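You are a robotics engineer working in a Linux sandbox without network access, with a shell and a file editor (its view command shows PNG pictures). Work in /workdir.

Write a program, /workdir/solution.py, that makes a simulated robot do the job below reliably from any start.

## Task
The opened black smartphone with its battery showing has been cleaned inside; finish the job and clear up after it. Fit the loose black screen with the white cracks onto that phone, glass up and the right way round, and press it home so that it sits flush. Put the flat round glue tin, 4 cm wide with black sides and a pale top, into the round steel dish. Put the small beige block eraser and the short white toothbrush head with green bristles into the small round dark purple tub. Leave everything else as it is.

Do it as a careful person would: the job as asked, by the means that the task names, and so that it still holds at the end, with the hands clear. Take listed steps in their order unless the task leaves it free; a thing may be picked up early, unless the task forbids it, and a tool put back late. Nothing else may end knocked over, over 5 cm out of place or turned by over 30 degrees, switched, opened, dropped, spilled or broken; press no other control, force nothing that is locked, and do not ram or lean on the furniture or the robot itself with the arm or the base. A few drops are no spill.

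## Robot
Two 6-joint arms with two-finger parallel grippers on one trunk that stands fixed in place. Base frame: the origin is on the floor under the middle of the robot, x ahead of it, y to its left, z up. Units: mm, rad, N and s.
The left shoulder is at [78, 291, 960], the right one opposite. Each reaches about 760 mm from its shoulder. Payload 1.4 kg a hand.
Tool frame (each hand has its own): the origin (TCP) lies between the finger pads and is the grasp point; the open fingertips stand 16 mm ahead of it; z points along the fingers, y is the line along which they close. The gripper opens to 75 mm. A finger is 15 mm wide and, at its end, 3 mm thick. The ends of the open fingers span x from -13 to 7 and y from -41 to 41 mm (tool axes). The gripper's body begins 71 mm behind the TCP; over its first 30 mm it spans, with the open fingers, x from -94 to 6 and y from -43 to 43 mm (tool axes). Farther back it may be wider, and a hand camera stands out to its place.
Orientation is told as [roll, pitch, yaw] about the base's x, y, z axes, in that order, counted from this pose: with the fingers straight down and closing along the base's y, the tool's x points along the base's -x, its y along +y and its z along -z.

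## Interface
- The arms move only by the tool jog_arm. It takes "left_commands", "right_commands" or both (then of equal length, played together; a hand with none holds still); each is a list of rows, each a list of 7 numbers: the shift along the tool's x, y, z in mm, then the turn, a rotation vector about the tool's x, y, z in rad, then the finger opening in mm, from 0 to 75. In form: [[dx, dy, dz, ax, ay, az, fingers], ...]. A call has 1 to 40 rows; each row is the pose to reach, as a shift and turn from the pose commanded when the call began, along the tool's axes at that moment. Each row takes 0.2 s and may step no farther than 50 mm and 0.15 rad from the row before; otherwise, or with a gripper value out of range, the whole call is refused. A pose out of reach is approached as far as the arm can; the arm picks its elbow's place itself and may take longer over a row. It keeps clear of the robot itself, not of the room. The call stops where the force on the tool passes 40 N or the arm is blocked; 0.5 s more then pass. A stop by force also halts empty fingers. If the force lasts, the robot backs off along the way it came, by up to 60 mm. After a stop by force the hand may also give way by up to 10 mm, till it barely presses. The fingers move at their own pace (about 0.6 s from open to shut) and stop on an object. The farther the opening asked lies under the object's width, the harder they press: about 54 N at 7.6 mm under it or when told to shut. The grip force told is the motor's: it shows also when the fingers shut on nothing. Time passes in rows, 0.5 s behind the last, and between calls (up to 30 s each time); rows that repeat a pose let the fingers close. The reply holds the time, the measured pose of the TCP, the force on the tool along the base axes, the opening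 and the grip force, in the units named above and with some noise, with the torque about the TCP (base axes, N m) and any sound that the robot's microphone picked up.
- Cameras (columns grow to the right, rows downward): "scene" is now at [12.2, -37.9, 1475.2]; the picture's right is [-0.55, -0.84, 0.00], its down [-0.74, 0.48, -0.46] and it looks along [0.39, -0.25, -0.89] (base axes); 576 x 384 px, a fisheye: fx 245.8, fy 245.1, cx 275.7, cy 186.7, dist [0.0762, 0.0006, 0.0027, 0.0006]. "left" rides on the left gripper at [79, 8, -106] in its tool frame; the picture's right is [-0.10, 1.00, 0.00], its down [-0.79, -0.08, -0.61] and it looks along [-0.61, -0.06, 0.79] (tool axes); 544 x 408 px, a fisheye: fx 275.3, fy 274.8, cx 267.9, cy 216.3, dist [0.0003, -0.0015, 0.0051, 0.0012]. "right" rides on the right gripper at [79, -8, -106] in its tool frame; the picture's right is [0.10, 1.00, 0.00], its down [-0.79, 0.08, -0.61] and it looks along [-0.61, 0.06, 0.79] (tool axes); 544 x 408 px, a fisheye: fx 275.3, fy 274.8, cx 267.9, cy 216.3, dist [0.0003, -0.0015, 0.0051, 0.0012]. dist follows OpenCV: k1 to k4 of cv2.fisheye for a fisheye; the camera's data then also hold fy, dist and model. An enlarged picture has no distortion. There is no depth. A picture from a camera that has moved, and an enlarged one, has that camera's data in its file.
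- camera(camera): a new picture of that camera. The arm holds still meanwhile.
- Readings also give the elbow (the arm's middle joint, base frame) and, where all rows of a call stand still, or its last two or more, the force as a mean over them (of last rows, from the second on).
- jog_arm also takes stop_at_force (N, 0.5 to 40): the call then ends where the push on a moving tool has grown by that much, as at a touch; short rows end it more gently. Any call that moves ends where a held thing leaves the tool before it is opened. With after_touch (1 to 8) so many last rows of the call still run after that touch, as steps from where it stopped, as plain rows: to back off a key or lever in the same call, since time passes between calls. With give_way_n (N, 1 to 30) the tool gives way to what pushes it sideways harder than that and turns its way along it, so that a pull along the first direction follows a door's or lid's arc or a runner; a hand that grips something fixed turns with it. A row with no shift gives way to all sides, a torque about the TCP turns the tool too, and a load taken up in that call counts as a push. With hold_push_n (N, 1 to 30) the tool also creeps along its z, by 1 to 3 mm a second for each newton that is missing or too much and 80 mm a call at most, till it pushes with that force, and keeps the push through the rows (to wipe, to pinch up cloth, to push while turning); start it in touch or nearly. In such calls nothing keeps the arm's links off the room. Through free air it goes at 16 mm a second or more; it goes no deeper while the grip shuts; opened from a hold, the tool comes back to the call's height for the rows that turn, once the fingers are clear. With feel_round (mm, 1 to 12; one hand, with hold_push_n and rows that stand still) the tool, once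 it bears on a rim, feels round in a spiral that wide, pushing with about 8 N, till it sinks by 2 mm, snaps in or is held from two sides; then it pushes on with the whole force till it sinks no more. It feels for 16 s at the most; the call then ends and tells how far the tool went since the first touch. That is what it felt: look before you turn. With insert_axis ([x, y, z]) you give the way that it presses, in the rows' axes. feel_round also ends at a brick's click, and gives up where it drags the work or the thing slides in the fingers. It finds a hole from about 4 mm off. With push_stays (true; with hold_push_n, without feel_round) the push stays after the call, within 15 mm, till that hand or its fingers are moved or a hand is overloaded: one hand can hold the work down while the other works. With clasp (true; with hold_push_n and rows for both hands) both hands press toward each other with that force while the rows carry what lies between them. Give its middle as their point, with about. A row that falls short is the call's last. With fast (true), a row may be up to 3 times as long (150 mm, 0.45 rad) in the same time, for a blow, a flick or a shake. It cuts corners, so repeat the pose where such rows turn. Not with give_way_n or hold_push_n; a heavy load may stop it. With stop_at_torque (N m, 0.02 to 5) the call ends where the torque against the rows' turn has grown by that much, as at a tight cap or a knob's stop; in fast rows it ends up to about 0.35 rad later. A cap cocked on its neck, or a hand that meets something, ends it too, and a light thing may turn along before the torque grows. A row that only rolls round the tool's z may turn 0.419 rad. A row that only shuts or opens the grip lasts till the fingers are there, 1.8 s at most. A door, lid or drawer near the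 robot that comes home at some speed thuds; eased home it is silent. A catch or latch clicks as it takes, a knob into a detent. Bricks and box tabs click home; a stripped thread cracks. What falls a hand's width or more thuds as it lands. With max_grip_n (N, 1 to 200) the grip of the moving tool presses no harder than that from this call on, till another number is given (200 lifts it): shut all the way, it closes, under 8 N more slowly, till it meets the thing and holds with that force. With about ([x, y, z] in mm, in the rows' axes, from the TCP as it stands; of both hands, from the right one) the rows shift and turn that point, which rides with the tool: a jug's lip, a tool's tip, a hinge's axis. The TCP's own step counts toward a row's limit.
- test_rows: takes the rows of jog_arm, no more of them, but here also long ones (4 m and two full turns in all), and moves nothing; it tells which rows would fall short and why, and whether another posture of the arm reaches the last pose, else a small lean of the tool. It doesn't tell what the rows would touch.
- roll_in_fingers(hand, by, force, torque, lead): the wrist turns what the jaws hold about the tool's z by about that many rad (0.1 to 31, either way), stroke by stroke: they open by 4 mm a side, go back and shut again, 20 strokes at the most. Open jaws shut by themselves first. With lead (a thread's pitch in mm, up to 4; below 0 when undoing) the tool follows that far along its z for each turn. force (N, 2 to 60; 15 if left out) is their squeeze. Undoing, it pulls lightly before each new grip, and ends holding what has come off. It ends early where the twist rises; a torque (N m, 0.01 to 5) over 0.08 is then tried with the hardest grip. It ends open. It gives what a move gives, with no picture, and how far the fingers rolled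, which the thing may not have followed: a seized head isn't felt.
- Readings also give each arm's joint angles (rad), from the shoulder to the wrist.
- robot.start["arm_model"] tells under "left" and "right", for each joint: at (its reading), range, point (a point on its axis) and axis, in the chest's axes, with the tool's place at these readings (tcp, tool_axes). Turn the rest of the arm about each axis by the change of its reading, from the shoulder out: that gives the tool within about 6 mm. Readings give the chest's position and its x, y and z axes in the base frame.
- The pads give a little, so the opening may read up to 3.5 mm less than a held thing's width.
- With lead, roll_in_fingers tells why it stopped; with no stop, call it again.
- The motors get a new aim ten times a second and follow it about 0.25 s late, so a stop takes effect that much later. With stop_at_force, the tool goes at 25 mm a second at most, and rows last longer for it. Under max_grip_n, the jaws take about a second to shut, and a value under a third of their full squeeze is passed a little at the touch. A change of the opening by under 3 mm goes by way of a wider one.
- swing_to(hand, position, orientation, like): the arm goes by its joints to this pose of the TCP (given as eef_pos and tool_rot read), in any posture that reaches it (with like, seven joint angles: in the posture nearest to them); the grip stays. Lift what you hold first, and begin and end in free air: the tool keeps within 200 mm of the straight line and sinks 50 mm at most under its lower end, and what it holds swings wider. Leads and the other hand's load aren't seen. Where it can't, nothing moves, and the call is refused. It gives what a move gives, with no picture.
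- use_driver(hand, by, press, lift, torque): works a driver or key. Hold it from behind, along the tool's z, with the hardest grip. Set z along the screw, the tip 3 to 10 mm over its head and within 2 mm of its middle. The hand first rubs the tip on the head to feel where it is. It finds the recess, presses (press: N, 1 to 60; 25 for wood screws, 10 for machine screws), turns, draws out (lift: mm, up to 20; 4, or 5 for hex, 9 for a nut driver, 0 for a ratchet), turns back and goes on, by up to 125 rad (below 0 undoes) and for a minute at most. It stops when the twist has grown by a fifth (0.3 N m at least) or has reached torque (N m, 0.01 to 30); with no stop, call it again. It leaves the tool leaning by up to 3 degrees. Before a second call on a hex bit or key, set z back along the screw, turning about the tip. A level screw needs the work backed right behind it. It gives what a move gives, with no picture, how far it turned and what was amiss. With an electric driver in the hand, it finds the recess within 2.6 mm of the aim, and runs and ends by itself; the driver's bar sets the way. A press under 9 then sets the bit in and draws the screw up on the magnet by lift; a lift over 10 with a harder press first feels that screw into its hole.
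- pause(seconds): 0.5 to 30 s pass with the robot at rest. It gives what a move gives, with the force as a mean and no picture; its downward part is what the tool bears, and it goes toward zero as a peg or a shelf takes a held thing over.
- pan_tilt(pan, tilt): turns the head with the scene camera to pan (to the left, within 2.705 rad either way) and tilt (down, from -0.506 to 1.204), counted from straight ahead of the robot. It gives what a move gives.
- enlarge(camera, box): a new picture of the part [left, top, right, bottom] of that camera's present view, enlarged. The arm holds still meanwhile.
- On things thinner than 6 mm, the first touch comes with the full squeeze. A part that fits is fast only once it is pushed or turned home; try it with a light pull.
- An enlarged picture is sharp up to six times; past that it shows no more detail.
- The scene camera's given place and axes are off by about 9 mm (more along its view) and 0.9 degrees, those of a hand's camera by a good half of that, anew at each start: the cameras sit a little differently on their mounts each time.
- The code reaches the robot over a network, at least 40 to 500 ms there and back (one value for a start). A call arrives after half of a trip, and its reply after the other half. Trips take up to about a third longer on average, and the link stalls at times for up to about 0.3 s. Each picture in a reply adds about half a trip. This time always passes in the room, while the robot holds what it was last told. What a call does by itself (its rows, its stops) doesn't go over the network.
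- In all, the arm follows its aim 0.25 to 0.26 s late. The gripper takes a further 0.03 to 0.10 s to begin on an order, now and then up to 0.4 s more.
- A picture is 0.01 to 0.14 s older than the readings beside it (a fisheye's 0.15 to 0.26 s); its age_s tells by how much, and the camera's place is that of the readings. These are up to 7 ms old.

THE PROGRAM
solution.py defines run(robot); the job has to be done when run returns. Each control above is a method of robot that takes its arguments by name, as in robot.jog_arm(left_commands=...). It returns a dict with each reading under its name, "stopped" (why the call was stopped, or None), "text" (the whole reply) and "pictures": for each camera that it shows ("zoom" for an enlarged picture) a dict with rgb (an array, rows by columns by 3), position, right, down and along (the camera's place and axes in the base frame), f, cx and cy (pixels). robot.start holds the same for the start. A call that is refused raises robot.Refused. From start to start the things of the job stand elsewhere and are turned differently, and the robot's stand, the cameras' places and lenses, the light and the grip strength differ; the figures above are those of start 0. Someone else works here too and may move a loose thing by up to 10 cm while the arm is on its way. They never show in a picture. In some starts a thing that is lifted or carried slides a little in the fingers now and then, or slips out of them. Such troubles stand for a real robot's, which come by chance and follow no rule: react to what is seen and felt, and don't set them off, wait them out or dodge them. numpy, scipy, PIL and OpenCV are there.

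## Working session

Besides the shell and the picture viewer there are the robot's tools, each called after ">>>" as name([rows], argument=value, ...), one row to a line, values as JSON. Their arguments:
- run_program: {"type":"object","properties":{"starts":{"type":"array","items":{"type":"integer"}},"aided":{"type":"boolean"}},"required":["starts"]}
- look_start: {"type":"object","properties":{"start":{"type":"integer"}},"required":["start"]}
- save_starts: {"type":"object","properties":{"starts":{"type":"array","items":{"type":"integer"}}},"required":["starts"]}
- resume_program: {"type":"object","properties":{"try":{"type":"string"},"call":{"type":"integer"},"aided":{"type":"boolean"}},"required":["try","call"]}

Start 0 reads:
clock: 0.0
left_eef_pos: [289.6, 167.8, 986.2]
left_tool_rot: [0.003, -0.007, -0.002]
left_ft_force: [-0.4, -0.1, -0.3]
left_wrist_torque: [0.02, -0.03, -0.02]
left_width: 75.1
left_grasp_force: 0.0
left_joint angles: [0.454, 0.117, 0.0, 1.676, 1.346, 1.576, 0.452]
left_elbow: [106.1, 278.0, 1222.0]
right_eef_pos: [270.4, -445.4, 985.1]
right_tool_rot: [-0.005, 0.0, 0.002]
right_ft_force: [-1.2, -0.3, -0.7]
right_wrist_torque: [0.0, 0.01, 0.01]
right_width: 75.1
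right_grasp_force: 0.1
right_joint angles: [-0.517, 0.077, 0.0, 1.724, 1.337, 1.576, -0.517]
right_elbow: [95.0, -320.0, 1223.1]
chest position: [0.1, -0.2, 959.9]
chest axes: [[1.0, 0.0, 0.0], [0.0, 1.0, 0.0], [0.0, 0.0, 1.0]]
head pan, tilt: [-0.578, 1.093]
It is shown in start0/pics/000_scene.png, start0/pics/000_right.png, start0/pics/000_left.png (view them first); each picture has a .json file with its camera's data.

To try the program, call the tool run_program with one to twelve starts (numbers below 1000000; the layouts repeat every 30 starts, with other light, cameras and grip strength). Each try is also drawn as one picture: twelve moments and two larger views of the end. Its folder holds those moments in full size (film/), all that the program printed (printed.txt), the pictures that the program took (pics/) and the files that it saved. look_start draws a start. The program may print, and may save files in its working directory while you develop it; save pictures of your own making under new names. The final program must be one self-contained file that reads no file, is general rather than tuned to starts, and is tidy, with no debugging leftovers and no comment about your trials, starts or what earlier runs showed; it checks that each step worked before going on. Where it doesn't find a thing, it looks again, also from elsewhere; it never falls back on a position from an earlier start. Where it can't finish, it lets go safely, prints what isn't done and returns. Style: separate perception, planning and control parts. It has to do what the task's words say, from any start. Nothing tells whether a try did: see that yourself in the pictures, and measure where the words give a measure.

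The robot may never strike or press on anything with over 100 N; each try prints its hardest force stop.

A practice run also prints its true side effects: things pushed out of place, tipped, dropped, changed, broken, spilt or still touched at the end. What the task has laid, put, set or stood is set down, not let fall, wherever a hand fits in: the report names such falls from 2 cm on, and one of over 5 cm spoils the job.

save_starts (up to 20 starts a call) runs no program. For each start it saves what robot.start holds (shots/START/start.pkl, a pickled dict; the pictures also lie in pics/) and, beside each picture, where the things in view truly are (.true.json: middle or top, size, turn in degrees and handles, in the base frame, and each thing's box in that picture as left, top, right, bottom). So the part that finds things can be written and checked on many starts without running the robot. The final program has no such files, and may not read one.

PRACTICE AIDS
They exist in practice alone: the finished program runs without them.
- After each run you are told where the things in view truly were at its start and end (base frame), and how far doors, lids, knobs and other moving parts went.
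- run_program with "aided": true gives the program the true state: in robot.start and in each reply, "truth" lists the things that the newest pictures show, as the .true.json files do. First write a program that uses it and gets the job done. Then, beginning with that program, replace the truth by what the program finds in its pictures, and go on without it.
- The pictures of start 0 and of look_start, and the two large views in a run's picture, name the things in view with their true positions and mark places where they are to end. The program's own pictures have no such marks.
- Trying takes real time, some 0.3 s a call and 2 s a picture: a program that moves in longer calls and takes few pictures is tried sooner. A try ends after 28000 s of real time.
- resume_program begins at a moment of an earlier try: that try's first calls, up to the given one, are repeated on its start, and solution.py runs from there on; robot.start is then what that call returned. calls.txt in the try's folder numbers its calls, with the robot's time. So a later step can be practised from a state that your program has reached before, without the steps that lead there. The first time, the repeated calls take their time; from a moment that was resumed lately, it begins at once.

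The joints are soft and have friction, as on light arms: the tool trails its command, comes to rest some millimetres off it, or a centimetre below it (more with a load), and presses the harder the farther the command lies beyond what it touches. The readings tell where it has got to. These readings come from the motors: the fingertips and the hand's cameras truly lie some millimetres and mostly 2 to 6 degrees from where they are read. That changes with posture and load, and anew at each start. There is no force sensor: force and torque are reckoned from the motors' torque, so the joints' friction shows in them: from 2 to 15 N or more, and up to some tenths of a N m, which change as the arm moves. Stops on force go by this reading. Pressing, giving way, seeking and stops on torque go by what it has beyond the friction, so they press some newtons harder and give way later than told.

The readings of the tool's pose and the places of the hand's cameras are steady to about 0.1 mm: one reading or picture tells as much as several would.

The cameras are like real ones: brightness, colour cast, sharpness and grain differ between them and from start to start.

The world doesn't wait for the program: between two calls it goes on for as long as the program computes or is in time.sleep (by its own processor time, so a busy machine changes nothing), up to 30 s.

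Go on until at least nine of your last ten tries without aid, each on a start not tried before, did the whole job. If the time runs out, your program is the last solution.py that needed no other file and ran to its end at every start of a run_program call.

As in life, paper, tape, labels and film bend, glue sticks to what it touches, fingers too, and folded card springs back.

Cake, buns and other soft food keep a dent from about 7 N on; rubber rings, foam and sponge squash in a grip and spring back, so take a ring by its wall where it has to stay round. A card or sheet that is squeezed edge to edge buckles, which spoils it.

```bash
cd /workdir; ls -laR . | head -50; cat start0/pics/*.json; nproc; free -g; python3 -c "import numpy, scipy, cv2, PIL; print(numpy.__version__, scipy.__version__, cv2.__version__, PIL.__version__)"; python3 --version; pip list 2>/dev/null
```

```text
.:
total 16
drwxr-xr-x  4 agent agent 4096 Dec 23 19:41 .
drwxr-xr-x 22 root  root  4096 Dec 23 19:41 ..
drwxr-xr-x  2 agent agent 4096 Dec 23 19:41 pics
drwxr-xr-x  3 agent agent 4096 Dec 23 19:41 start0

./pics:
total 8
drwxr-xr-x 2 agent agent 4096 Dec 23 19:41 .
drwxr-xr-x 4 agent agent 4096 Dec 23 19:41 ..

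./start0:
total 12
drwxr-xr-x 3 agent agent 4096 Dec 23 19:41 .
drwxr-xr-x 4 agent agent 4096 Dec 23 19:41 ..
drwxr-xr-x 2 agent agent 4096 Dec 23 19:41 pics

./start0/pics:
total 1016
drwxr-xr-x 2 agent agent   4096 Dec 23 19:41 .
drwxr-xr-x 3 agent agent   4096 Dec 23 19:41 ..
-rw-r--r-- 1 agent agent    271 Jan  1  1970 000_left.json
-rw-r--r-- 1 agent agent 353134 Jan  1  1970 000_left.png
-rw-r--r-- 1 agent agent    274 Jan  1  1970 000_right.json
-rw-r--r-- 1 agent agent 306412 Jan  1  1970 000_right.png
-rw-r--r-- 1 agent agent    271 Jan  1  1970 000_scene.json
-rw-r--r-- 1 agent agent 353886 Jan  1  1970 000_scene.png
{"position": [210.0, 175.7, 1092.0], "right": [0.0996, 0.995, 0.0041], "down": [0.7828, -0.0808, 0.617], "along": [0.6143, -0.0582, -0.7869], "f": 275.3, "cx": 267.9, "cy": 216.3, "fy": 274.8, "dist": [0.0003, -0.0015, 0.0051, 0.0012], "model": "fisheye", "age_s": 0.174}{"position": [191.6, -452.6, 1092.1], "right": [-0.0983, 0.9952, -0.0055], "down": [0.7871, 0.0812, 0.6114], "along": [0.6089, 0.0558, -0.7912], "f": 275.3, "cx": 267.9, "cy": 216.3, "fy": 274.8, "dist": [0.0003, -0.0015, 0.0051, 0.0012], "model": "fisheye", "age_s": 0.215}{"position": [12.2, -37.9, 1475.2], "right": [-0.5458, -0.8379, 0.0], "down": [-0.7442, 0.4848, -0.4596], "along": [0.3851, -0.2509, -0.8881], "f": 245.8, "cx": 275.7, "cy": 186.7, "fy": 245.1, "dist": [0.0762, 0.0006, 0.0027, 0.0006], "model": "fisheye", "age_s": 0.191}2
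               total        used        free      shared  buff/cache   available
Mem:               3           0           3           0           0           3
Swap:              0           0           0
2.3.5 1.16.1 4.12.0 12.3.0
Python 3.13.15
```

View /workdir/start0/pics/000_scene.png

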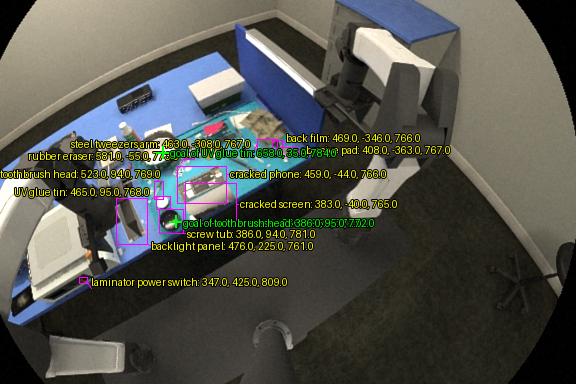

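View /workdir/start0/pics/000_right.png

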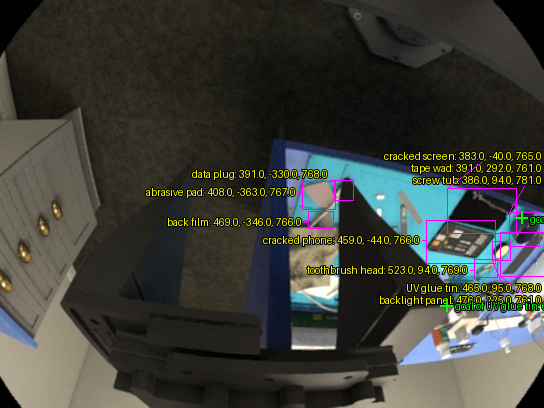

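View /workdir/start0/pics/000_left.png

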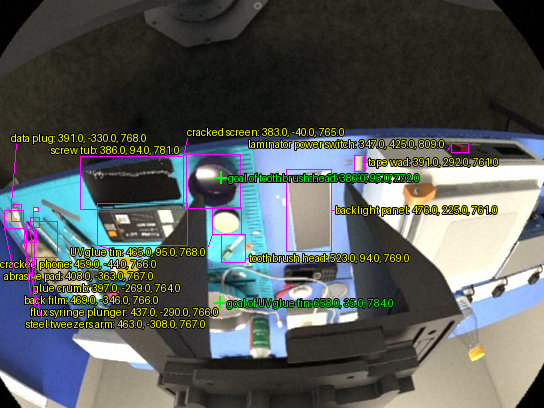

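>>> save_starts(starts=[0,1,2,3,4,5,6,7,8,9,10,11,12,13,14,15,16,17,18,19])

```text
shots/0: start.pkl, pics/000_scene.true.json, pics/000_right.true.json, pics/000_left.true.json
shots/1: start.pkl, pics/000_scene.true.json, pics/000_right.true.json, pics/000_left.true.json
shots/2: start.pkl, pics/000_scene.true.json, pics/000_right.true.json, pics/000_left.true.json
shots/3: start.pkl, pics/000_scene.true.json, pics/000_right.true.json, pics/000_left.true.json
shots/4: start.pkl, pics/000_scene.true.json, pics/000_right.true.json, pics/000_left.true.json
shots/5: start.pkl, pics/000_scene.true.json, pics/000_right.true.json, pics/000_left.true.json
shots/6: start.pkl, pics/000_scene.true.json, pics/000_right.true.json, pics/000_left.true.json
shots/7: start.pkl, pics/000_scene.true.json, pics/000_right.true.json, pics/000_left.true.json
shots/8: start.pkl, pics/000_scene.true.json, pics/000_right.true.json, pics/000_left.true.json
shots/9: start.pkl, pics/000_scene.true.json, pics/000_right.true.json, pics/000_left.true.json
shots/10: start.pkl, pics/000_scene.true.json, pics/000_right.true.json, pics/000_left.true.json
shots/11: start.pkl, pics/000_scene.true.json, pics/000_right.true.json, pics/000_left.true.json
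shots/12: start.pkl, pics/000_scene.true.json, pics/000_right.true.json, pics/000_left.true.json
shots/13: start.pkl, pics/000_scene.true.json, pics/000_right.true.json, pics/000_left.true.json
shots/14: start.pkl, pics/000_scene.true.json, pics/000_right.true.json, pics/000_left.true.json
shots/15: start.pkl, pics/000_scene.true.json, pics/000_right.true.json, pics/000_left.true.json
shots/16: start.pkl, pics/000_scene.true.json, pics/000_right.true.json, pics/000_left.true.json
shots/17: start.pkl, pics/000_scene.true.json, pics/000_right.true.json, pics/000_left.true.json
shots/18: start.pkl, pics/000_scene.true.json, pics/000_right.true.json, pics/000_left.true.json
shots/19: start.pkl, pics/000_scene.true.json, pics/000_right.true.json, pics/000_left.true.json
```

>>> look_start(start=1)

```text
clock: 0.0
left_eef_pos: [300.8, 141.4, 986.6]
left_tool_rot: [-0.002, 0.005, -0.004]
left_ft_force: [-0.5, 1.0, -0.9]
left_wrist_torque: [-0.02, 0.06, 0.0]
left_width: 75.0
left_grasp_force: 0.0
left_joint angles: [0.506, 0.209, 0.0, 1.569, 1.367, 1.566, 0.503]
left_elbow: [124.9, 264.0, 1217.9]
right_eef_pos: [304.1, -135.5, 986.5]
right_tool_rot: [0.009, 0.0, 0.002]
right_ft_force: [-0.3, 0.2, 0.8]
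right_wrist_torque: [0.02, 0.01, -0.01]
right_width: 75.0
right_grasp_force: 0.0
right_joint angles: [0.517, 0.225, 0.0, 1.548, 1.363, 1.564, 0.515]
right_elbow: [129.1, -261.1, 1217.1]
chest position: [-0.1, -0.2, 959.9]
chest axes: [[1.0, -0.0002, 0.0], [0.0002, 1.0, 0.0], [0.0, 0.0, 1.0]]
head pan, tilt: [0.41, 0.611]
pictures: runs/002_start1/pics/000_scene.png, runs/002_start1/pics/000_right.png, runs/002_start1/pics/000_left.png
```

```bash
cd /workdir; cat shots/0/pics/000_scene.true.json; echo; cat shots/0/pics/000_left.true.json; echo; python3 -c "
import pickle
d=pickle.load(open('shots/0/start.pkl','rb'))
for k,v in d.items():
    if k=='pictures':
        for c,p in v.items(): print(c,{a:(b if a!='rgb' else b.shape) for a,b in p.items()})
    else: print(k,':',v)
"
```

```text
{"time_s": 0.0, "things": [{"name": "cracked phone", "centre": [459.0, -44.0, 766.0], "size": [158.0, 72.0, 7.0], "yaw": -93.0, "tilt": 0, "foot_top_z": [763.0, 770.0], "box": [177, 166, 226, 203]}, {"name": "UV glue tin", "centre": [465.0, 95.0, 768.0], "size": [42.0, 42.0, 11.0], "yaw": -90.0, "tilt": 0, "foot_top_z": [763.0, 774.0], "box": [156, 196, 170, 209]}, {"name": "screw dish", "top": [658.0, 35.0, 784.0], "size": [94.0, 94.0], "yaw": -90.0}, {"name": "rubber eraser", "centre": [581.0, -55.0, 773.0], "size": [25.0, 22.0, 9.0], "yaw": -90.0, "tilt": 7, "foot_top_z": [767.0, 779.0], "box": [185, 152, 194, 159]}, {"name": "screw tub", "centre": [386.0, 94.0, 781.0], "size": [66.0, 66.0, 32.0], "yaw": 5.0, "tilt": 2, "foot_top_z": [763.0, 799.0], "box": [159, 209, 183, 233]}, {"name": "toothbrush head", "centre": [523.0, 94.0, 769.0], "size": [63.0, 14.0, 13.0], "yaw": -43.0, "tilt": 0, "foot_top_z": [763.0, 776.0], "box": [154, 181, 163, 199]}, {"name": "tape wad", "centre": [391.0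, 292.0, 761.0], "size": [11.0, 23.0, 2.0], "yaw": -90.0, "tilt": 0, "foot_top_z": [760.0, 762.0]}, {"name": "abrasive pad", "centre": [408.0, -363.0, 767.0], "size": [54.0, 46.0, 2.0], "yaw": -91.0, "tilt": 1, "foot_top_z": [765.0, 768.0], "box": [280, 147, 297, 156]}, {"name": "data plug", "centre": [391.0, -330.0, 768.0], "size": [30.0, 15.0, 7.0], "yaw": 165.0, "tilt": 10, "foot_top_z": [763.0, 773.0]}, {"name": "backlight panel", "centre": [476.0, 225.0, 761.0], "size": [150.0, 64.0, 2.0], "yaw": -177.0, "tilt": 0, "foot_top_z": [760.0, 762.0], "box": [116, 198, 147, 244]}, {"name": "glue crumb", "centre": [397.0, -269.0, 764.0], "size": [14.0, 9.0, 3.0], "yaw": -90.0, "tilt": 0, "foot_top_z": [763.0, 766.0]}, {"name": "laminator power switch", "centre": [347.0, 425.0, 809.0], "handles": [[344.0, 425.0, 809.0]], "moves": "turns", "axis": [0.0, 1.0, 0.0], "pivot": [351.0, 425.0, 810.0], "now": -12.0, "shut_open": [-12.0, 12.0], "box": [79, 277, 87, 283]}, {"name": "back film", "centre": [469.0, -346.0, 766.0], "size": [44.0, 63.0, 1.0], "yaw": -90.0, "tilt": 0, "foot_top_z": [765.0, 766.0], "box": [272, 140, 282, 149]}, {"name": "cracked screen", "centre": [383.0, -40.0, 765.0], "size": [156.0, 70.0, 2.0], "yaw": -92.0, "tilt": 1, "foot_top_z": [763.0, 767.0], "box": [185, 183, 236, 223]}, {"name": "flux syringe plunger", "centre": [437.0, -290.0, 766.0], "handles": [[416.0, -296.0, 767.0]], "moves": "slides", "axis": [0.96, 0.28, -0.01], "now": 0.0, "shut_open": [0.0, 19.0]}, {"name": "steel tweezers arm", "centre": [463.0, -308.0, 767.0], "moves": "turns", "axis": [0.28, -0.96, 0.0], "pivot": [425.0, -319.0, 765.0], "now": 3.0, "shut_open": [3.0, 0.0], "box": [257, 139, 277, 155]}]}
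{"time_s": 0.0, "things": [{"name": "cracked phone", "centre": [459.0, -44.0, 766.0], "size": [158.0, 72.0, 7.0], "yaw": -93.0, "tilt": 0, "foot_top_z": [763.0, 770.0], "box": [97, 203, 187, 245]}, {"name": "UV glue tin", "centre": [465.0, 95.0, 768.0], "size": [42.0, 42.0, 11.0], "yaw": -90.0, "tilt": 0, "foot_top_z": [763.0, 774.0], "box": [212, 207, 241, 234]}, {"name": "screw dish", "top": [658.0, 35.0, 784.0], "size": [94.0, 94.0], "yaw": -90.0}, {"name": "rubber eraser", "centre": [581.0, -55.0, 773.0], "size": [25.0, 22.0, 9.0], "yaw": -90.0, "tilt": 7, "foot_top_z": [767.0, 779.0]}, {"name": "screw tub", "centre": [386.0, 94.0, 781.0], "size": [66.0, 66.0, 32.0], "yaw": 5.0, "tilt": 2, "foot_top_z": [763.0, 799.0], "box": [186, 154, 240, 208]}, {"name": "toothbrush head", "centre": [523.0, 94.0, 769.0], "size": [63.0, 14.0, 13.0], "yaw": -43.0, "tilt": 0, "foot_top_z": [763.0, 776.0], "box": [221, 234, 245, 262]}, {"name": "tape wad", "centre": [391.0, 292.0, 761.0], "size": [11.0, 23.0, 2.0], "yaw": -90.0, "tilt": 0, "foot_top_z": [760.0, 762.0], "box": [354, 155, 364, 171]}, {"name": "abrasive pad", "centre": [408.0, -363.0, 767.0], "size": [54.0, 46.0, 2.0], "yaw": -91.0, "tilt": 1, "foot_top_z": [765.0, 768.0], "box": [4, 210, 23, 228]}, {"name": "data plug", "centre": [391.0, -330.0, 768.0], "size": [30.0, 15.0, 7.0], "yaw": 165.0, "tilt": 10, "foot_top_z": [763.0, 773.0], "box": [11, 204, 21, 221]}, {"name": "backlight panel", "centre": [476.0, 225.0, 761.0], "size": [150.0, 64.0, 2.0], "yaw": -177.0, "tilt": 0, "foot_top_z": [760.0, 762.0], "box": [286, 169, 331, 251]}, {"name": "glue crumb", "centre": [397.0, -269.0, 764.0], "size": [14.0, 9.0, 3.0], "yaw": -90.0, "tilt": 0, "foot_top_z": [763.0, 766.0], "box": [33, 207, 38, 211]}, {"name": "laminator power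 switch", "centre": [347.0, 425.0, 809.0], "handles": [[344.0, 425.0, 809.0]], "moves": "turns", "axis": [0.0, 1.0, 0.0], "pivot": [351.0, 425.0, 810.0], "now": -12.0, "shut_open": [-12.0, 12.0], "box": [451, 143, 468, 152]}, {"name": "back film", "centre": [469.0, -346.0, 766.0], "size": [44.0, 63.0, 1.0], "yaw": -90.0, "tilt": 0, "foot_top_z": [765.0, 766.0], "box": [24, 229, 36, 242]}, {"name": "cracked screen", "centre": [383.0, -40.0, 765.0], "size": [156.0, 70.0, 2.0], "yaw": -92.0, "tilt": 1, "foot_top_z": [763.0, 767.0], "box": [80, 156, 183, 209]}, {"name": "flux syringe plunger", "centre": [437.0, -290.0, 766.0], "handles": [[416.0, -296.0, 767.0]], "moves": "slides", "axis": [0.96, 0.28, -0.01], "now": 0.0, "shut_open": [0.0, 19.0], "box": [30, 217, 39, 227]}, {"name": "steel tweezers arm", "centre": [463.0, -308.0, 767.0], "moves": "turns", "axis": [0.28, -0.96, 0.0], "pivot": [425.0, -319.0, 765.0], "now": 3.0, "shut_open": [3.0, 0.0], "box": [26, 221, 57, 257]}]}
stopped : None
text : clock: 0.0
left_eef_pos: [289.6, 167.8, 986.2]
left_tool_rot: [0.003, -0.007, -0.002]
left_ft_force: [-0.4, -0.1, -0.3]
left_wrist_torque: [0.02, -0.03, -0.02]
left_width: 75.1
left_grasp_force: 0.0
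left_joint angles: [0.454, 0.117, 0.0, 1.676, 1.346, 1.576, 0.452]
left_elbow: [106.1, 278.0, 1222.0]
right_eef_pos: [270.4, -445.4, 985.1]
right_tool_rot: [-0.005, 0.0, 0.002]
right_ft_force: [-1.2, -0.3, -0.7]
right_wrist_torque: [0.0, 0.01, 0.01]
right_width: 75.1
right_grasp_force: 0.1
right_joint angles: [-0.517, 0.077, 0.0, 1.724, 1.337, 1.576, -0.517]
right_elbow: [95.0, -320.0, 1223.1]
chest position: [0.1, -0.2, 959.9]
chest axes: [[1.0, 0.0, 0.0], [0.0, 1.0, 0.0], [0.0, 0.0, 1.0]]
head pan, tilt: [-0.578, 1.093]
clock : 0.0
left_eef_pos : [289.6, 167.8, 986.2]
left_tool_rot : [0.003, -0.007, -0.002]
left_ft_force : [-0.4, -0.1, -0.3]
left_wrist_torque : [0.02, -0.03, -0.02]
left_width : 75.1
left_grasp_force : 0.0
left_joint angles : [0.454, 0.117, 0.0, 1.676, 1.346, 1.576, 0.452]
left_elbow : [106.1, 278.0, 1222.0]
right_eef_pos : [270.4, -445.4, 985.1]
right_tool_rot : [-0.005, 0.0, 0.002]
right_ft_force : [-1.2, -0.3, -0.7]
right_wrist_torque : [0.0, 0.01, 0.01]
right_width : 75.1
right_grasp_force : 0.1
right_joint angles : [-0.517, 0.077, 0.0, 1.724, 1.337, 1.576, -0.517]
right_elbow : [95.0, -320.0, 1223.1]
chest position : [0.1, -0.2, 959.9]
chest axes : [[1.0, 0.0, 0.0], [0.0, 1.0, 0.0], [0.0, 0.0, 1.0]]
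head pan, tilt : [-0.578, 1.093]
scene {'position': array([  12.2,  -37.9, 1475.2]), 'right': array([-0.5458, -0.8379,  0.    ]), 'down': array([-0.7442,  0.4848, -0.4596]), 'along': array([ 0.3851, -0.2509, -0.8881]), 'f': 245.8, 'cx': 275.7, 'cy': 186.7, 'fy': 245.1, 'dist': array([0.0762, 0.0006, 0.0027, 0.0006]), 'model': 'fisheye', 'age_s': 0.191, 'rgb': (384, 576, 3)}
right {'position': array([ 191.6, -452.6, 1092.1]), 'right': array([-0.0983,  0.9952, -0.0055]), 'down': array([0.7871, 0.0812, 0.6114]), 'along': array([ 0.6089,  0.0558, -0.7912]), 'f': 275.3, 'cx': 267.9, 'cy': 216.3, 'fy': 274.8, 'dist': array([ 0.0003, -0.0015,  0.0051,  0.0012]), 'model': 'fisheye', 'age_s': 0.215, 'rgb': (408, 544, 3)}
left {'position': array([ 210. ,  175.7, 1092. ]), 'right': array([0.0996, 0.995 , 0.0041]), 'down': array([ 0.7828, -0.0808,  0.617 ]), 'along': array([ 0.6143, -0.0582, -0.7869]), 'f': 275.3, 'cx': 267.9, 'cy': 216.3, 'fy': 274.8, 'dist': array([ 0.0003, -0.0015,  0.0051,  0.0012]), 'model': 'fisheye', 'age_s': 0.174, 'rgb': (408, 544, 3)}
arm_model : {'left': {'at': [0.45291, 0.11659, 0.0, 1.67587, 1.34478, 1.57673, 0.45152], 'range': [[-2.58309, 3.01942], [-1.53589, 2.05949], [0.0, 0.0], [0.03491, 3.05433], [-1.53589, 1.53589], [0.03491, 3.10669], [-2.05949, 2.05949]], 'point': [[60.0, 300.0, -40.9], [78.0, 291.2, 0.0], [78.0, 291.2, 0.0], [105.6, 277.8, 262.2], [332.4, 167.4, 266.8], [368.2, 150.0, 193.0], [332.9, 167.4, 157.6]], 'axis': [[0.0, 0.0, -1.0], [0.4376, 0.8992, 0.0], [0.0, 0.0, 0.0], [0.4376, 0.8992, 0.0], [0.4376, 0.8992, 0.0], [0.8992, -0.4376, 0.0042], [-0.0064, -0.0036, 1.0]], 'slides': [False, False, False, False, False, False, False], 'tcp': [289.7, 168.0, 26.3], 'tool_axes': [[-1.0, 0.0014, -0.0064], [0.0014, 1.0, 0.0036], [0.0064, 0.0036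, -1.0]]}, 'right': {'at': [-0.51592, 0.07679, 0.0, 1.72526, 1.3371, 1.57586, -0.51749], 'range': [[-2.58309, 3.01942], [-1.53589, 2.05949], [0.0, 0.0], [0.03491, 3.05433], [-1.53589, 1.53589], [0.03491, 3.10669], [-2.05949, 2.05949]], 'point': [[60.0, -300.0, -40.9], [77.4, -309.8, 0.0], [77.4, -309.8, 0.0], [95.0, -319.8, 263.2], [314.4, -444.3, 265.5], [348.9, -463.9, 191.5], [314.6, -444.6, 156.2]], 'axis': [[0.0, 0.0, 1.0], [0.4933, 0.8699, 0.0], [0.0, 0.0, 0.0], [0.4933, 0.8699, 0.0], [0.4933, 0.8699, 0.0], [-0.8699, 0.4933, -0.0023], [-0.0005, -0.0056, -1.0]], 'slides': [False, False, False, False, False, False, False], 'tcp': [270.5, -445.4, 25.2], 'tool_axes': [[-1.0, -0.0015, 0.0005], [-0.0015, 1.0, -0.0056], [-0.0005, -0.0056, -1.0]]}}
```

View /workdir/runs/002_start1/pics/000_scene.png

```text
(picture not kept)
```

>>> save_starts(starts=[20,21,22,23,24,25,26,27,28,29])

```text
shots/20: start.pkl, pics/000_scene.true.json, pics/000_right.true.json, pics/000_left.true.json
shots/21: start.pkl, pics/000_scene.true.json, pics/000_right.true.json, pics/000_left.true.json
shots/22: start.pkl, pics/000_scene.true.json, pics/000_right.true.json, pics/000_left.true.json
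shots/23: start.pkl, pics/000_scene.true.json, pics/000_right.true.json, pics/000_left.true.json
shots/24: start.pkl, pics/000_scene.true.json, pics/000_right.true.json, pics/000_left.true.json
shots/25: start.pkl, pics/000_scene.true.json, pics/000_right.true.json, pics/000_left.true.json
shots/26: start.pkl, pics/000_scene.true.json, pics/000_right.true.json, pics/000_left.true.json
shots/27: start.pkl, pics/000_scene.true.json, pics/000_right.true.json, pics/000_left.true.json
shots/28: start.pkl, pics/000_scene.true.json, pics/000_right.true.json, pics/000_left.true.json
shots/29: start.pkl, pics/000_scene.true.json, pics/000_right.true.json, pics/000_left.true.json
```

```bash
cd /workdir; cat > tab.py <<'E'
import json,pickle,glob
names=['cracked phone','cracked screen','UV glue tin','screw dish','rubber eraser','screw tub','toothbrush head']
allnames=set()
for s in range(30):
    T={}
    for c in ['scene','left','right']:
        for t in json.load(open(f'shots/{s}/pics/000_{c}.true.json'))['things']:
            T[t['name']]=t
    allnames|=set(T)
    d=pickle.load(open(f'shots/{s}/start.pkl','rb'))
    print(s,d['left_eef_pos'],d['right_eef_pos'],d['head pan, tilt'],d['chest position'])
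    print('    ',' | '.join(f"{n.split()[-1]} {[int(v) for v in T[n].get('centre',T[n].get('top'))]} {int(T[n]['yaw'])} t{T[n].get('tilt')}" if n in T else n+' -' for n in names))
print(allnames)
E
python3 tab.py
```

```text
0 [289.6, 167.8, 986.2] [270.4, -445.4, 985.1] [-0.578, 1.093] [0.1, -0.2, 959.9]
     phone [459, -44, 766] -93 t0 | screen [383, -40, 765] -92 t1 | tin [465, 95, 768] -90 t0 | dish [658, 35, 784] -90 tNone | eraser [581, -55, 773] -90 t7 | tub [386, 94, 781] 5 t2 | head [523, 94, 769] -43 t0
1 [300.8, 141.4, 986.6] [304.1, -135.5, 986.5] [0.41, 0.611] [-0.1, -0.2, 959.9]
     phone [459, -44, 766] -93 t0 | screen [383, -40, 765] -92 t1 | tin [465, 95, 768] -90 t0 | dish [658, 35, 784] -90 tNone | eraser [581, -55, 773] -90 t7 | tub [396, 93, 780] -3 t2 | head [523, 94, 769] -43 t0
2 [286.1, 172.4, 986.3] [261.5, -86.2, 1027.1] [-0.344, 1.154] [0.1, 0.1, 960.1]
     phone [409, -44, 766] -93 t0 | screen [333, -40, 765] -92 t1 | tin [415, 95, 768] -90 t0 | dish [608, 35, 784] -90 tNone | eraser [531, -55, 773] -90 t7 | tub [339, 86, 780] -176 t1 | head [473, 94, 769] -43 t0
3 [294.6, 156.6, 986.3] [272.6, -448.0, 1007.8] [0.279, 0.857] [0.1, -0.0, 960.0]
     phone [459, -44, 766] -93 t0 | screen [383, -40, 765] -92 t1 | tin [465, 95, 768] -90 t0 | dish [658, 35, 784] -90 tNone | eraser [581, -55, 773] -90 t7 | tub [384, 88, 781] -78 t2 | head [523, 94, 769] -43 t0
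4 [262.8, 78.4, 986.5] [296.7, -149.9, 986.0] [-0.407, 0.885] [0.1, -0.1, 959.9]
     phone [459, -94, 766] -93 t0 | screen [383, -90, 765] -92 t1 | tin [465, 45, 768] -90 t0 | dish [658, -15, 784] -90 tNone | eraser [581, -105, 773] -90 t7 | tub [383, 35, 780] -91 t2 | head [523, 44, 769] -43 t0
5 [291.3, 163.3, 986.2] [264.2, -72.6, 986.4] [-0.499, 1.201] [-0.1, -0.1, 960.1]
     phone [459, 6, 766] -93 t0 | screen [383, 10, 765] -92 t1 | tin [465, 145, 768] -90 t0 | dish [658, 85, 784] -90 tNone | eraser [581, -5, 773] -90 t7 | tub [390, 135, 779] 178 t0 | head [523, 144, 769] -43 t0
6 [308.8, 127.3, 988.0] [310.6, -124.2, 986.6] [-0.588, 1.201] [-0.2, 0.0, 959.9]
     phone [459, -44, 766] -93 t0 | screen [383, -40, 765] -92 t1 | tin [465, 95, 768] -90 t0 | dish [658, 35, 784] -90 tNone | eraser [581, -55, 773] -90 t7 | tub [397, 84, 779] 178 t0 | head [523, 94, 769] -43 t0
7 [309.2, 128.2, 986.6] [301.3, -140.7, 986.8] [-0.298, 1.201] [0.1, -0.1, 959.9]
     phone [459, -94, 766] -93 t0 | screen [383, -90, 765] -92 t1 | tin [458, 25, 768] 180 t0 | dish [658, -15, 784] -90 tNone | eraser [581, -105, 773] -90 t7 | tub [390, 49, 780] -90 t2 | head [523, 44, 769] -43 t0
8 [335.4, 209.9, 986.8] [302.8, -137.2, 986.3] [-0.579, 1.201] [0.1, -0.1, 960.0]
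     phone [409, -44, 766] -93 t0 | screen [333, -40, 765] -92 t1 | tin [400, 86, 768] 99 t0 | dish [608, 35, 784] -90 tNone | eraser [531, -55, 773] -90 t7 | tub [327, 90, 781] 0 t0 | head [473, 94, 769] -43 t0
9 [309.0, 124.8, 986.8] [310.0, -121.2, 986.7] [0.246, 1.084] [-0.0, 0.0, 960.1]
     phone [409, -44, 766] -93 t0 | screen [333, -40, 765] -92 t1 | tin [415, 95, 768] -90 t0 | dish [608, 35, 784] -90 tNone | eraser [531, -55, 773] -90 t7 | tub [331, 94, 781] -109 t2 | head [473, 94, 769] -43 t0
10 [311.4, 120.1, 987.0] [296.5, -150.9, 986.7] [0.457, 0.742] [0.0, 0.1, 959.9]
     phone [459, -94, 766] -93 t0 | screen [383, -90, 765] -92 t1 | tin [465, 45, 768] -90 t0 | dish [658, -15, 784] -90 tNone | eraser [581, -105, 773] -90 t7 | tub [380, 44, 781] -8 t0 | head [523, 44, 769] -43 t0
11 [253.1, 101.6, 1009.0] [265.0, -83.4, 1028.2] [-0.394, 1.093] [0.0, 0.1, 959.9]
     phone [459, -44, 766] -93 t0 | screen [383, -40, 765] -92 t1 | tin [465, 95, 768] -90 t0 | dish [658, 35, 784] -90 tNone | eraser [581, -55, 773] -90 t7 | tub [387, 94, 781] -91 t0 | head [523, 94, 769] -43 t0
12 [301.5, 142.1, 986.7] [316.0, -107.7, 986.7] [-0.461, 1.152] [-0.0, -0.1, 960.1]
     phone [459, -44, 766] -93 t0 | screen [383, -40, 765] -92 t1 | tin [465, 95, 768] -90 t0 | dish [658, 35, 784] -90 tNone | eraser [581, -55, 773] -90 t7 | tub [385, 93, 781] 167 t2 | head [523, 94, 769] -43 t0
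13 [300.0, 142.6, 986.1] [301.7, -138.9, 986.1] [-0.365, 1.016] [-0.0, 0.1, 960.1]
     phone [459, -94, 766] -93 t0 | screen [383, -90, 765] -92 t1 | tin [460, 32, 768] 8 t0 | dish [658, -15, 784] -90 tNone | eraser [581, -105, 773] -90 t7 | tub [390, 49, 780] -90 t2 | head [523, 44, 769] -43 t0
14 [287.5, 168.4, 986.5] [297.2, -359.5, 1014.8] [-0.497, 0.92] [-0.0, -0.1, 960.1]
     phone [459, -44, 766] -93 t0 | cracked screen - | tin [465, 95, 768] -90 t0 | dish [658, 35, 784] -90 tNone | eraser [581, -55, 773] -90 t7 | tub [392, 87, 780] 85 t2 | head [523, 94, 769] -43 t0
15 [285.6, 171.7, 1026.3] [261.8, -81.2, 986.0] [0.644, 1.201] [0.1, 0.1, 959.9]
     phone [459, 6, 766] -93 t0 | screen [383, 10, 765] -92 t1 | tin [458, 146, 768] -3 t0 | dish [658, 85, 784] -90 tNone | eraser [581, -5, 773] -90 t7 | tub [390, 149, 780] -90 t2 | head [523, 144, 769] -43 t0
16 [296.8, 150.8, 986.4] [304.3, -137.5, 986.3] [0.309, 1.194] [-0.0, -0.1, 960.0]
     phone [459, -94, 766] -93 t0 | screen [383, -90, 765] -92 t1 | tin [455, 47, 768] -90 t0 | dish [658, -15, 784] -90 tNone | eraser [581, -105, 773] -90 t7 | tub [387, 40, 781] -2 t0 | head [523, 44, 769] -43 t0
17 [299.7, 143.7, 986.5] [312.2, -121.3, 986.9] [-0.641, 1.07] [0.1, 0.1, 960.2]
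     phone [459, -94, 766] -93 t0 | screen [383, -90, 765] -92 t1 | tin [465, 45, 768] -90 t0 | dish [658, -15, 784] -90 tNone | eraser [581, -105, 773] -90 t7 | tub [390, 49, 780] -90 t2 | head [523, 44, 769] -43 t0
18 [307.7, 126.4, 986.7] [270.1, -444.8, 986.8] [-0.176, 1.201] [0.0, 0.1, 960.0]
     phone [459, -44, 766] -93 t0 | screen [383, -40, 765] -92 t1 | tin [465, 95, 768] -90 t0 | dish [658, 35, 784] -90 tNone | eraser [581, -55, 773] -90 t7 | tub [383, 92, 781] 170 t2 | head [523, 94, 769] -43 t0
19 [308.2, 132.0, 986.4] [250.6, -106.1, 1025.0] [-0.368, 1.004] [-0.0, -0.0, 960.0]
     phone [459, -44, 766] -93 t0 | screen [383, -40, 765] -92 t1 | tin [465, 95, 768] -90 t0 | dish [658, 35, 784] -90 tNone | eraser [581, -55, 773] -90 t7 | tub [390, 99, 780] -90 t2 | head [523, 94, 769] -43 t0
20 [309.3, 129.4, 986.8] [266.9, -443.1, 984.8] [0.543, 0.859] [-0.1, 0.0, 959.8]
     phone [459, -44, 766] -93 t0 | screen [383, -40, 765] -92 t1 | tin [465, 95, 768] -90 t0 | dish [658, 35, 784] -90 tNone | eraser [581, -55, 773] -90 t7 | tub [377, 87, 780] 91 t2 | head [523, 94, 769] -43 t0
21 [305.9, 131.7, 987.0] [216.4, -493.4, 987.5] [-0.436, 0.829] [0.0, 0.1, 960.0]
     phone [409, -44, 766] -93 t0 | screen [333, -40, 765] -92 t1 | tin [415, 95, 768] -90 t0 | dish [608, 35, 784] -90 tNone | eraser [531, -55, 773] -90 t7 | tub [336, 94, 781] -21 t2 | head [473, 94, 769] -43 t0
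22 [310.1, 124.2, 986.5] [253.9, -99.0, 1019.9] [-0.298, 1.201] [-0.1, -0.1, 959.9]
     phone [459, -44, 766] -93 t0 | screen [383, -40, 765] -92 t1 | tin [465, 95, 768] -90 t0 | dish [658, 35, 784] -90 tNone | eraser [581, -55, 773] -90 t7 | tub [386, 97, 781] 155 t2 | head [523, 94, 769] -43 t0
23 [331.6, 212.2, 986.4] [312.5, -112.9, 986.3] [0.564, 1.157] [-0.0, -0.1, 960.0]
     phone [409, -44, 766] -93 t0 | screen [333, -40, 765] -92 t1 | tin [415, 95, 768] -90 t0 | dish [608, 35, 784] -90 tNone | eraser [531, -55, 773] -90 t7 | tub [340, 99, 780] -90 t2 | head [473, 94, 769] -43 t0
24 [314.8, 239.2, 986.2] [285.0, -425.1, 1003.5] [-0.419, 0.716] [-0.0, -0.0, 959.9]
     phone [459, 6, 766] -93 t0 | screen [383, 10, 765] -92 t1 | tin [465, 145, 768] -90 t0 | dish [658, 85, 784] -90 tNone | eraser [581, -5, 773] -90 t7 | tub [390, 149, 780] -90 t2 | head [523, 144, 769] -43 t0
25 [278.3, 182.7, 1012.7] [362.0, -469.0, 990.6] [0.129, 0.845] [0.1, -0.1, 960.0]
     phone [409, 6, 766] -93 t0 | screen [333, 10, 765] -92 t1 | tin [415, 145, 768] -90 t0 | dish [608, 85, 784] -90 tNone | rubber eraser - | tub [340, 149, 780] -90 t2 | head [473, 144, 769] -43 t0
26 [302.6, 135.4, 986.2] [215.2, -491.7, 984.4] [0.084, 1.201] [-0.0, 0.1, 960.1]
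     phone [409, -44, 766] -93 t0 | screen [333, -40, 765] -92 t1 | tin [415, 95, 768] -90 t0 | dish [608, 35, 784] -90 tNone | eraser [531, -55, 773] -90 t7 | tub [340, 99, 780] -90 t2 | head [473, 94, 769] -43 t0
27 [323.3, 228.1, 1030.7] [264.1, -71.3, 1007.7] [-0.428, 1.047] [-0.2, -0.0, 960.1]
     phone [459, 6, 766] -93 t0 | screen [383, 10, 765] -92 t1 | tin [465, 145, 768] -90 t0 | dish [658, 85, 784] -90 tNone | eraser [581, -5, 773] -90 t7 | tub [390, 149, 780] -90 t2 | head [523, 144, 769] -43 t0
28 [291.8, 164.7, 987.6] [265.5, -68.2, 986.7] [0.117, 0.871] [0.1, 0.0, 960.1]
     phone [409, 6, 766] -93 t0 | screen [333, 10, 765] -92 t1 | tin [415, 145, 768] -90 t0 | dish [608, 85, 784] -90 tNone | eraser [531, -5, 773] -90 t7 | tub [340, 149, 780] -90 t2 | head [473, 144, 769] -43 t0
29 [288.8, 164.8, 1032.4] [364.2, -470.9, 986.0] [-0.003, 1.201] [-0.0, -0.1, 959.8]
     phone [409, 6, 766] -93 t0 | screen [333, 10, 765] -92 t1 | tin [415, 145, 768] -90 t0 | dish [608, 85, 784] -90 tNone | eraser [531, -5, 773] -90 t7 | tub [340, 149, 780] -90 t2 | head [473, 144, 769] -43 t0
{'abrasive pad', 'screw tub', 'charging port flex', 'data plug', 'black tweezers', 'steel spatula', 'laminator lid', 'screw dish', 'glue syringe', 'backlight panel', 'round pry pick', 'laminator start button', 'cracked phone', 'glue syringe plunger', 'toothbrush head', 'flux syringe', 'glue crumb', 'UV glue tin', 'tape wad', 'phone battery', 'plastic disc', 'steel tweezers arm', 'laminator power switch', 'camera bezel', 'cracked screen', 'dirty rag', 'back film', 'black tweezers arm', 'steel tweezers', 'rubber eraser', 'film tab', 'flux syringe plunger', 'lens ring'}
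```

```bash
cd /workdir; cat > solution.py <<'E'
import numpy as np, cv2, pickle
def save(name,p):
    cv2.imwrite(name+'.png',cv2.cvtColor(p['rgb'],cv2.COLOR_RGB2BGR))
def proj(p,X):
    d=np.array(X,float)-p['position']
    c=np.array([d@p['right'],d@p['down'],d@p['along']])
    r=np.hypot(c[0],c[1]);th=np.arctan2(r,c[2]);k=p['dist']
    td=th*(1+k[0]*th**2+k[1]*th**4+k[2]*th**6+k[3]*th**8)
    return np.array([p['cx']+p['f']*td*c[0]/r,p['cy']+p['fy']*td*c[1]/r])
def run(robot):
    r=robot.pan_tilt(pan=0.0,tilt=1.0)
    print(r['text'], r.keys(), r['pictures'].keys())
    r=robot.camera(camera='scene')
    print(r['text'])
    p=r['pictures']['scene']
    for X,h in [((470,0,765),72),((420,-40,765),40),((580,-55,770),32),((658,35,770),32),((470,95,770),40)]:
        u,v=proj(p,X)
        r=robot.enlarge(camera='scene',box=[int(u-h*1.5),int(v-h),int(u+h*1.5),int(v+h)])
        print(r['text'],{a:(b if a!='rgb' else b.shape) for a,b in r['pictures']['zoom'].items()})
    r=robot.camera(camera='left')
    p=r['pictures']['left']
    for X,h in [((420,-40,765),60),((470,95,770),60)]:
        u,v=proj(p,X)
        r=robot.enlarge(camera='left',box=[int(u-h*1.33),int(v-h),int(u+h*1.33),int(v+h)])
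        print(r['text'],{a:(b if a!='rgb' else b.shape) for a,b in r['pictures']['zoom'].items()})
    r=robot.jog_arm(left_commands=[[0,0,-10*i,0,0,0,75] for i in range(1,4)])
    print(r['text'], r.keys(), r['pictures'].keys())
    print(robot.test_rows(left_commands=[[-300,0,200,0,0,0,75],[-400,-100,200,0,0,0,75]]))
    print([a for a in dir(robot) if not a.startswith('__')])
E
```

```text
(no output)
```

>>> run_program(starts=[0], aided=true)

```text
start 0: the program ran to its end; ended at 8 s after 12 calls; force stops 0; side effects: none; picture: runs/004_start0/film.png
truly, at the start (base frame, mm): cracked phone middle [459.0, -44.0, 766.0], turned -93.0 degrees; UV glue tin middle [465.0, 95.0, 768.0], turned -90.0 degrees; screw dish top [658.0, 35.0, 784.0], turned -90.0 degrees; rubber eraser middle [581.0, -55.0, 773.0], turned -90.0 degrees; screw tub middle [386.0, 94.0, 781.0], turned 5.0 degrees; toothbrush head middle [523.0, 94.0, 769.0], turned -43.0 degrees; tape wad middle [391.0, 292.0, 761.0], turned -90.0 degrees; abrasive pad middle [408.0, -363.0, 767.0], turned -91.0 degrees; data plug middle [391.0, -330.0, 768.0], turned 165.0 degrees; backlight panel middle [476.0, 225.0, 761.0], turned -177.0 degrees; glue crumb middle [397.0, -269.0, 764.0], turned -90.0 degrees; laminator power switch middle [347.0, 425.0, 809.0], turned to -12.0 degrees (shut -12.0, open 12.0); back film middle [469.0, -346.0, 766.0], turned -90.0 degrees; cracked screen middle [383.0, -40.0, 765.0], turned -92.0 degrees; flux syringe plunger middle [437.0, -290.0, 766.0], slid to 0.0 (shut 0.0, open 19.0); steel tweezers arm middle [463.0, -308.0, 767.0], turned to 3.0 degrees (shut 3.0, open 0.0)
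truly, at the end (base frame, mm): cracked phone middle [459.0, -44.0, 766.0], turned -93.0 degrees; UV glue tin middle [465.0, 95.0, 768.0], turned -90.0 degrees; screw dish top [658.0, 35.0, 784.0], turned -90.0 degrees; screw tub middle [386.0, 94.0, 781.0], turned 5.0 degrees; toothbrush head middle [523.0, 94.0, 769.0], turned -43.0 degrees; abrasive pad middle [408.0, -363.0, 767.0], turned -91.0 degrees; data plug middle [391.0, -330.0, 768.0], turned 165.0 degrees; tape wad middle [391.0, 292.0, 761.0], turned -90.0 degrees; film tab middle [447.0, 186.0, 760.0], turned -90.0 degrees; glue crumb middle [397.0, -269.0, 764.0], turned -90.0 degrees; back film middle [469.0, -346.0, 766.0], turned -90.0 degrees; flux syringe plunger middle [437.0, -290.0, 766.0], slid to 0.0 (shut 0.0, open 19.0); backlight panel middle [476.0, 225.0, 761.0], turned -177.0 degrees; steel tweezers arm middle [463.0, -308.0, 767.0], turned to 3.0 degrees (shut 3.0, open 0.0); steel tweezers middle [469.0, -306.0, 764.0], turned 16.0 degrees; side key middle [497.0, 137.0, 766.0], turned -90.0 degrees
truly, parts that move: laminator power switch turns from -12 (shut) to 12 (open) degrees: -12 at the start, -12 to -12 on the way, -12 at the end; flux syringe plunger slides from 0 (shut) to 19 (open) mm: 0 at the start, 0 to 0 on the way, 0 at the end; steel tweezers arm turns from 3 (shut) to 0 (open) degrees: 3 at the start, 3 to 3 on the way, 3 at the end
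 short': 'row 1, 2 (row 1: joint 4 at its end (1 is at the shoulder); short by 90.0 mm and 0.0 rad; no clear posture reaches the last pose from here)', 'truth': [{'name': 'cracked phone', 'centre': [459.0, -44.0, 766.0], 'size': [158.0, 72.0, 7.0], 'yaw': -93.0, 'tilt': 0, 'foot_top_z': [763.0, 770.0]}, {'name': 'UV glue tin', 'centre': [465.0, 95.0, 768.0], 'size': [42.0, 42.0, 11.0], 'yaw': -90.0, 'tilt': 0, 'foot_top_z': [763.0, 774.0]}, {'name': 'screw dish', 'top': [658.0, 35.0, 784.0], 'size': [94.0, 94.0], 'yaw': -90.0}, {'name': 'screw tub', 'centre': [386.0, 94.0, 781.0], 'size': [66.0, 66.0, 32.0], 'yaw': 5.0, 'tilt': 2, 'foot_top_z': [763.0, 799.0]}, {'name': 'toothbrush head', 'centre': [523.0, 94.0, 769.0], 'size': [63.0, 14.0, 13.0], 'yaw': -43.0, 'tilt': 0, 'foot_top_z': [763.0, 776.0]}, {'name': 'abrasive pad', 'centre': [408.0, -363.0, 767.0], 'size': [54.0, 46.0, 2.0], 'yaw': -91.0, 'tilt': 1, 'foot_top_z': [765.0, 768.0]}, {'name': 'data plug', 'centre': [391.0, -330.0, 768.0], 'size': [30.0, 15.0, 7.0], 'yaw': 165.0, 'tilt': 10, 'foot_top_z': [763.0, 773.0]}, {'name': 'tape wad', 'centre': [391.0, 292.0, 761.0], 'size': [11.0, 23.0, 2.0], 'yaw': -90.0, 'tilt': 0, 'foot_top_z': [760.0, 762.0]}, {'name': 'film tab', 'centre': [447.0, 186.0, 760.0], 'size': [7.0, 12.0, 1.0], 'yaw': -90.0, 'tilt': 0, 'foot_top_z': [760.0, 761.0]}, {'name': 'glue crumb', 'centre': [397.0, -269.0, 764.0], 'size': [14.0, 9.0, 3.0], 'yaw': -90.0, 'tilt': 0, 'foot_top_z': [763.0, 766.0]}, {'name': 'back film', 'centre': [469.0, -346.0, 766.0], 'size': [44.0, 63.0, 1.0], 'yaw': -90.0, 'tilt': 0, 'foot_top_z': [765.0, 766.0]}, {'name': 'flux syringe plunger', 'centre': [437.0, -290.0, 766.0], 'handles': [[416.0, -296.0, 767.0]], 'moves': 'slides', 'axis': [0.96, 0.28, -0.01], 'now':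 0.0, 'shut_open': [0.0, 19.0]}, {'name': 'backlight panel', 'centre': [476.0, 225.0, 761.0], 'size': [150.0, 64.0, 2.0], 'yaw': -177.0, 'tilt': 0, 'foot_top_z': [760.0, 762.0]}, {'name': 'steel tweezers arm', 'centre': [463.0, -308.0, 767.0], 'moves': 'turns', 'axis': [0.28, -0.96, 0.0], 'pivot': [425.0, -319.0, 765.0], 'now': 3.0, 'shut_open': [3.0, 0.0]}, {'name': 'steel tweezers', 'centre': [469.0, -306.0, 764.0], 'size': [100.0, 10.0, 2.0], 'yaw': 16.0, 'tilt': 0, 'foot_top_z': [763.0, 765.0]}, {'name': 'side key', 'centre': [497.0, 137.0, 766.0], 'size': [9.0, 4.0, 2.0], 'yaw': -90.0, 'tilt': 0, 'foot_top_z': [765.0, 766.0]}], 'pictures': {}}
['Refused', '_answer', '_n', 'start']
```

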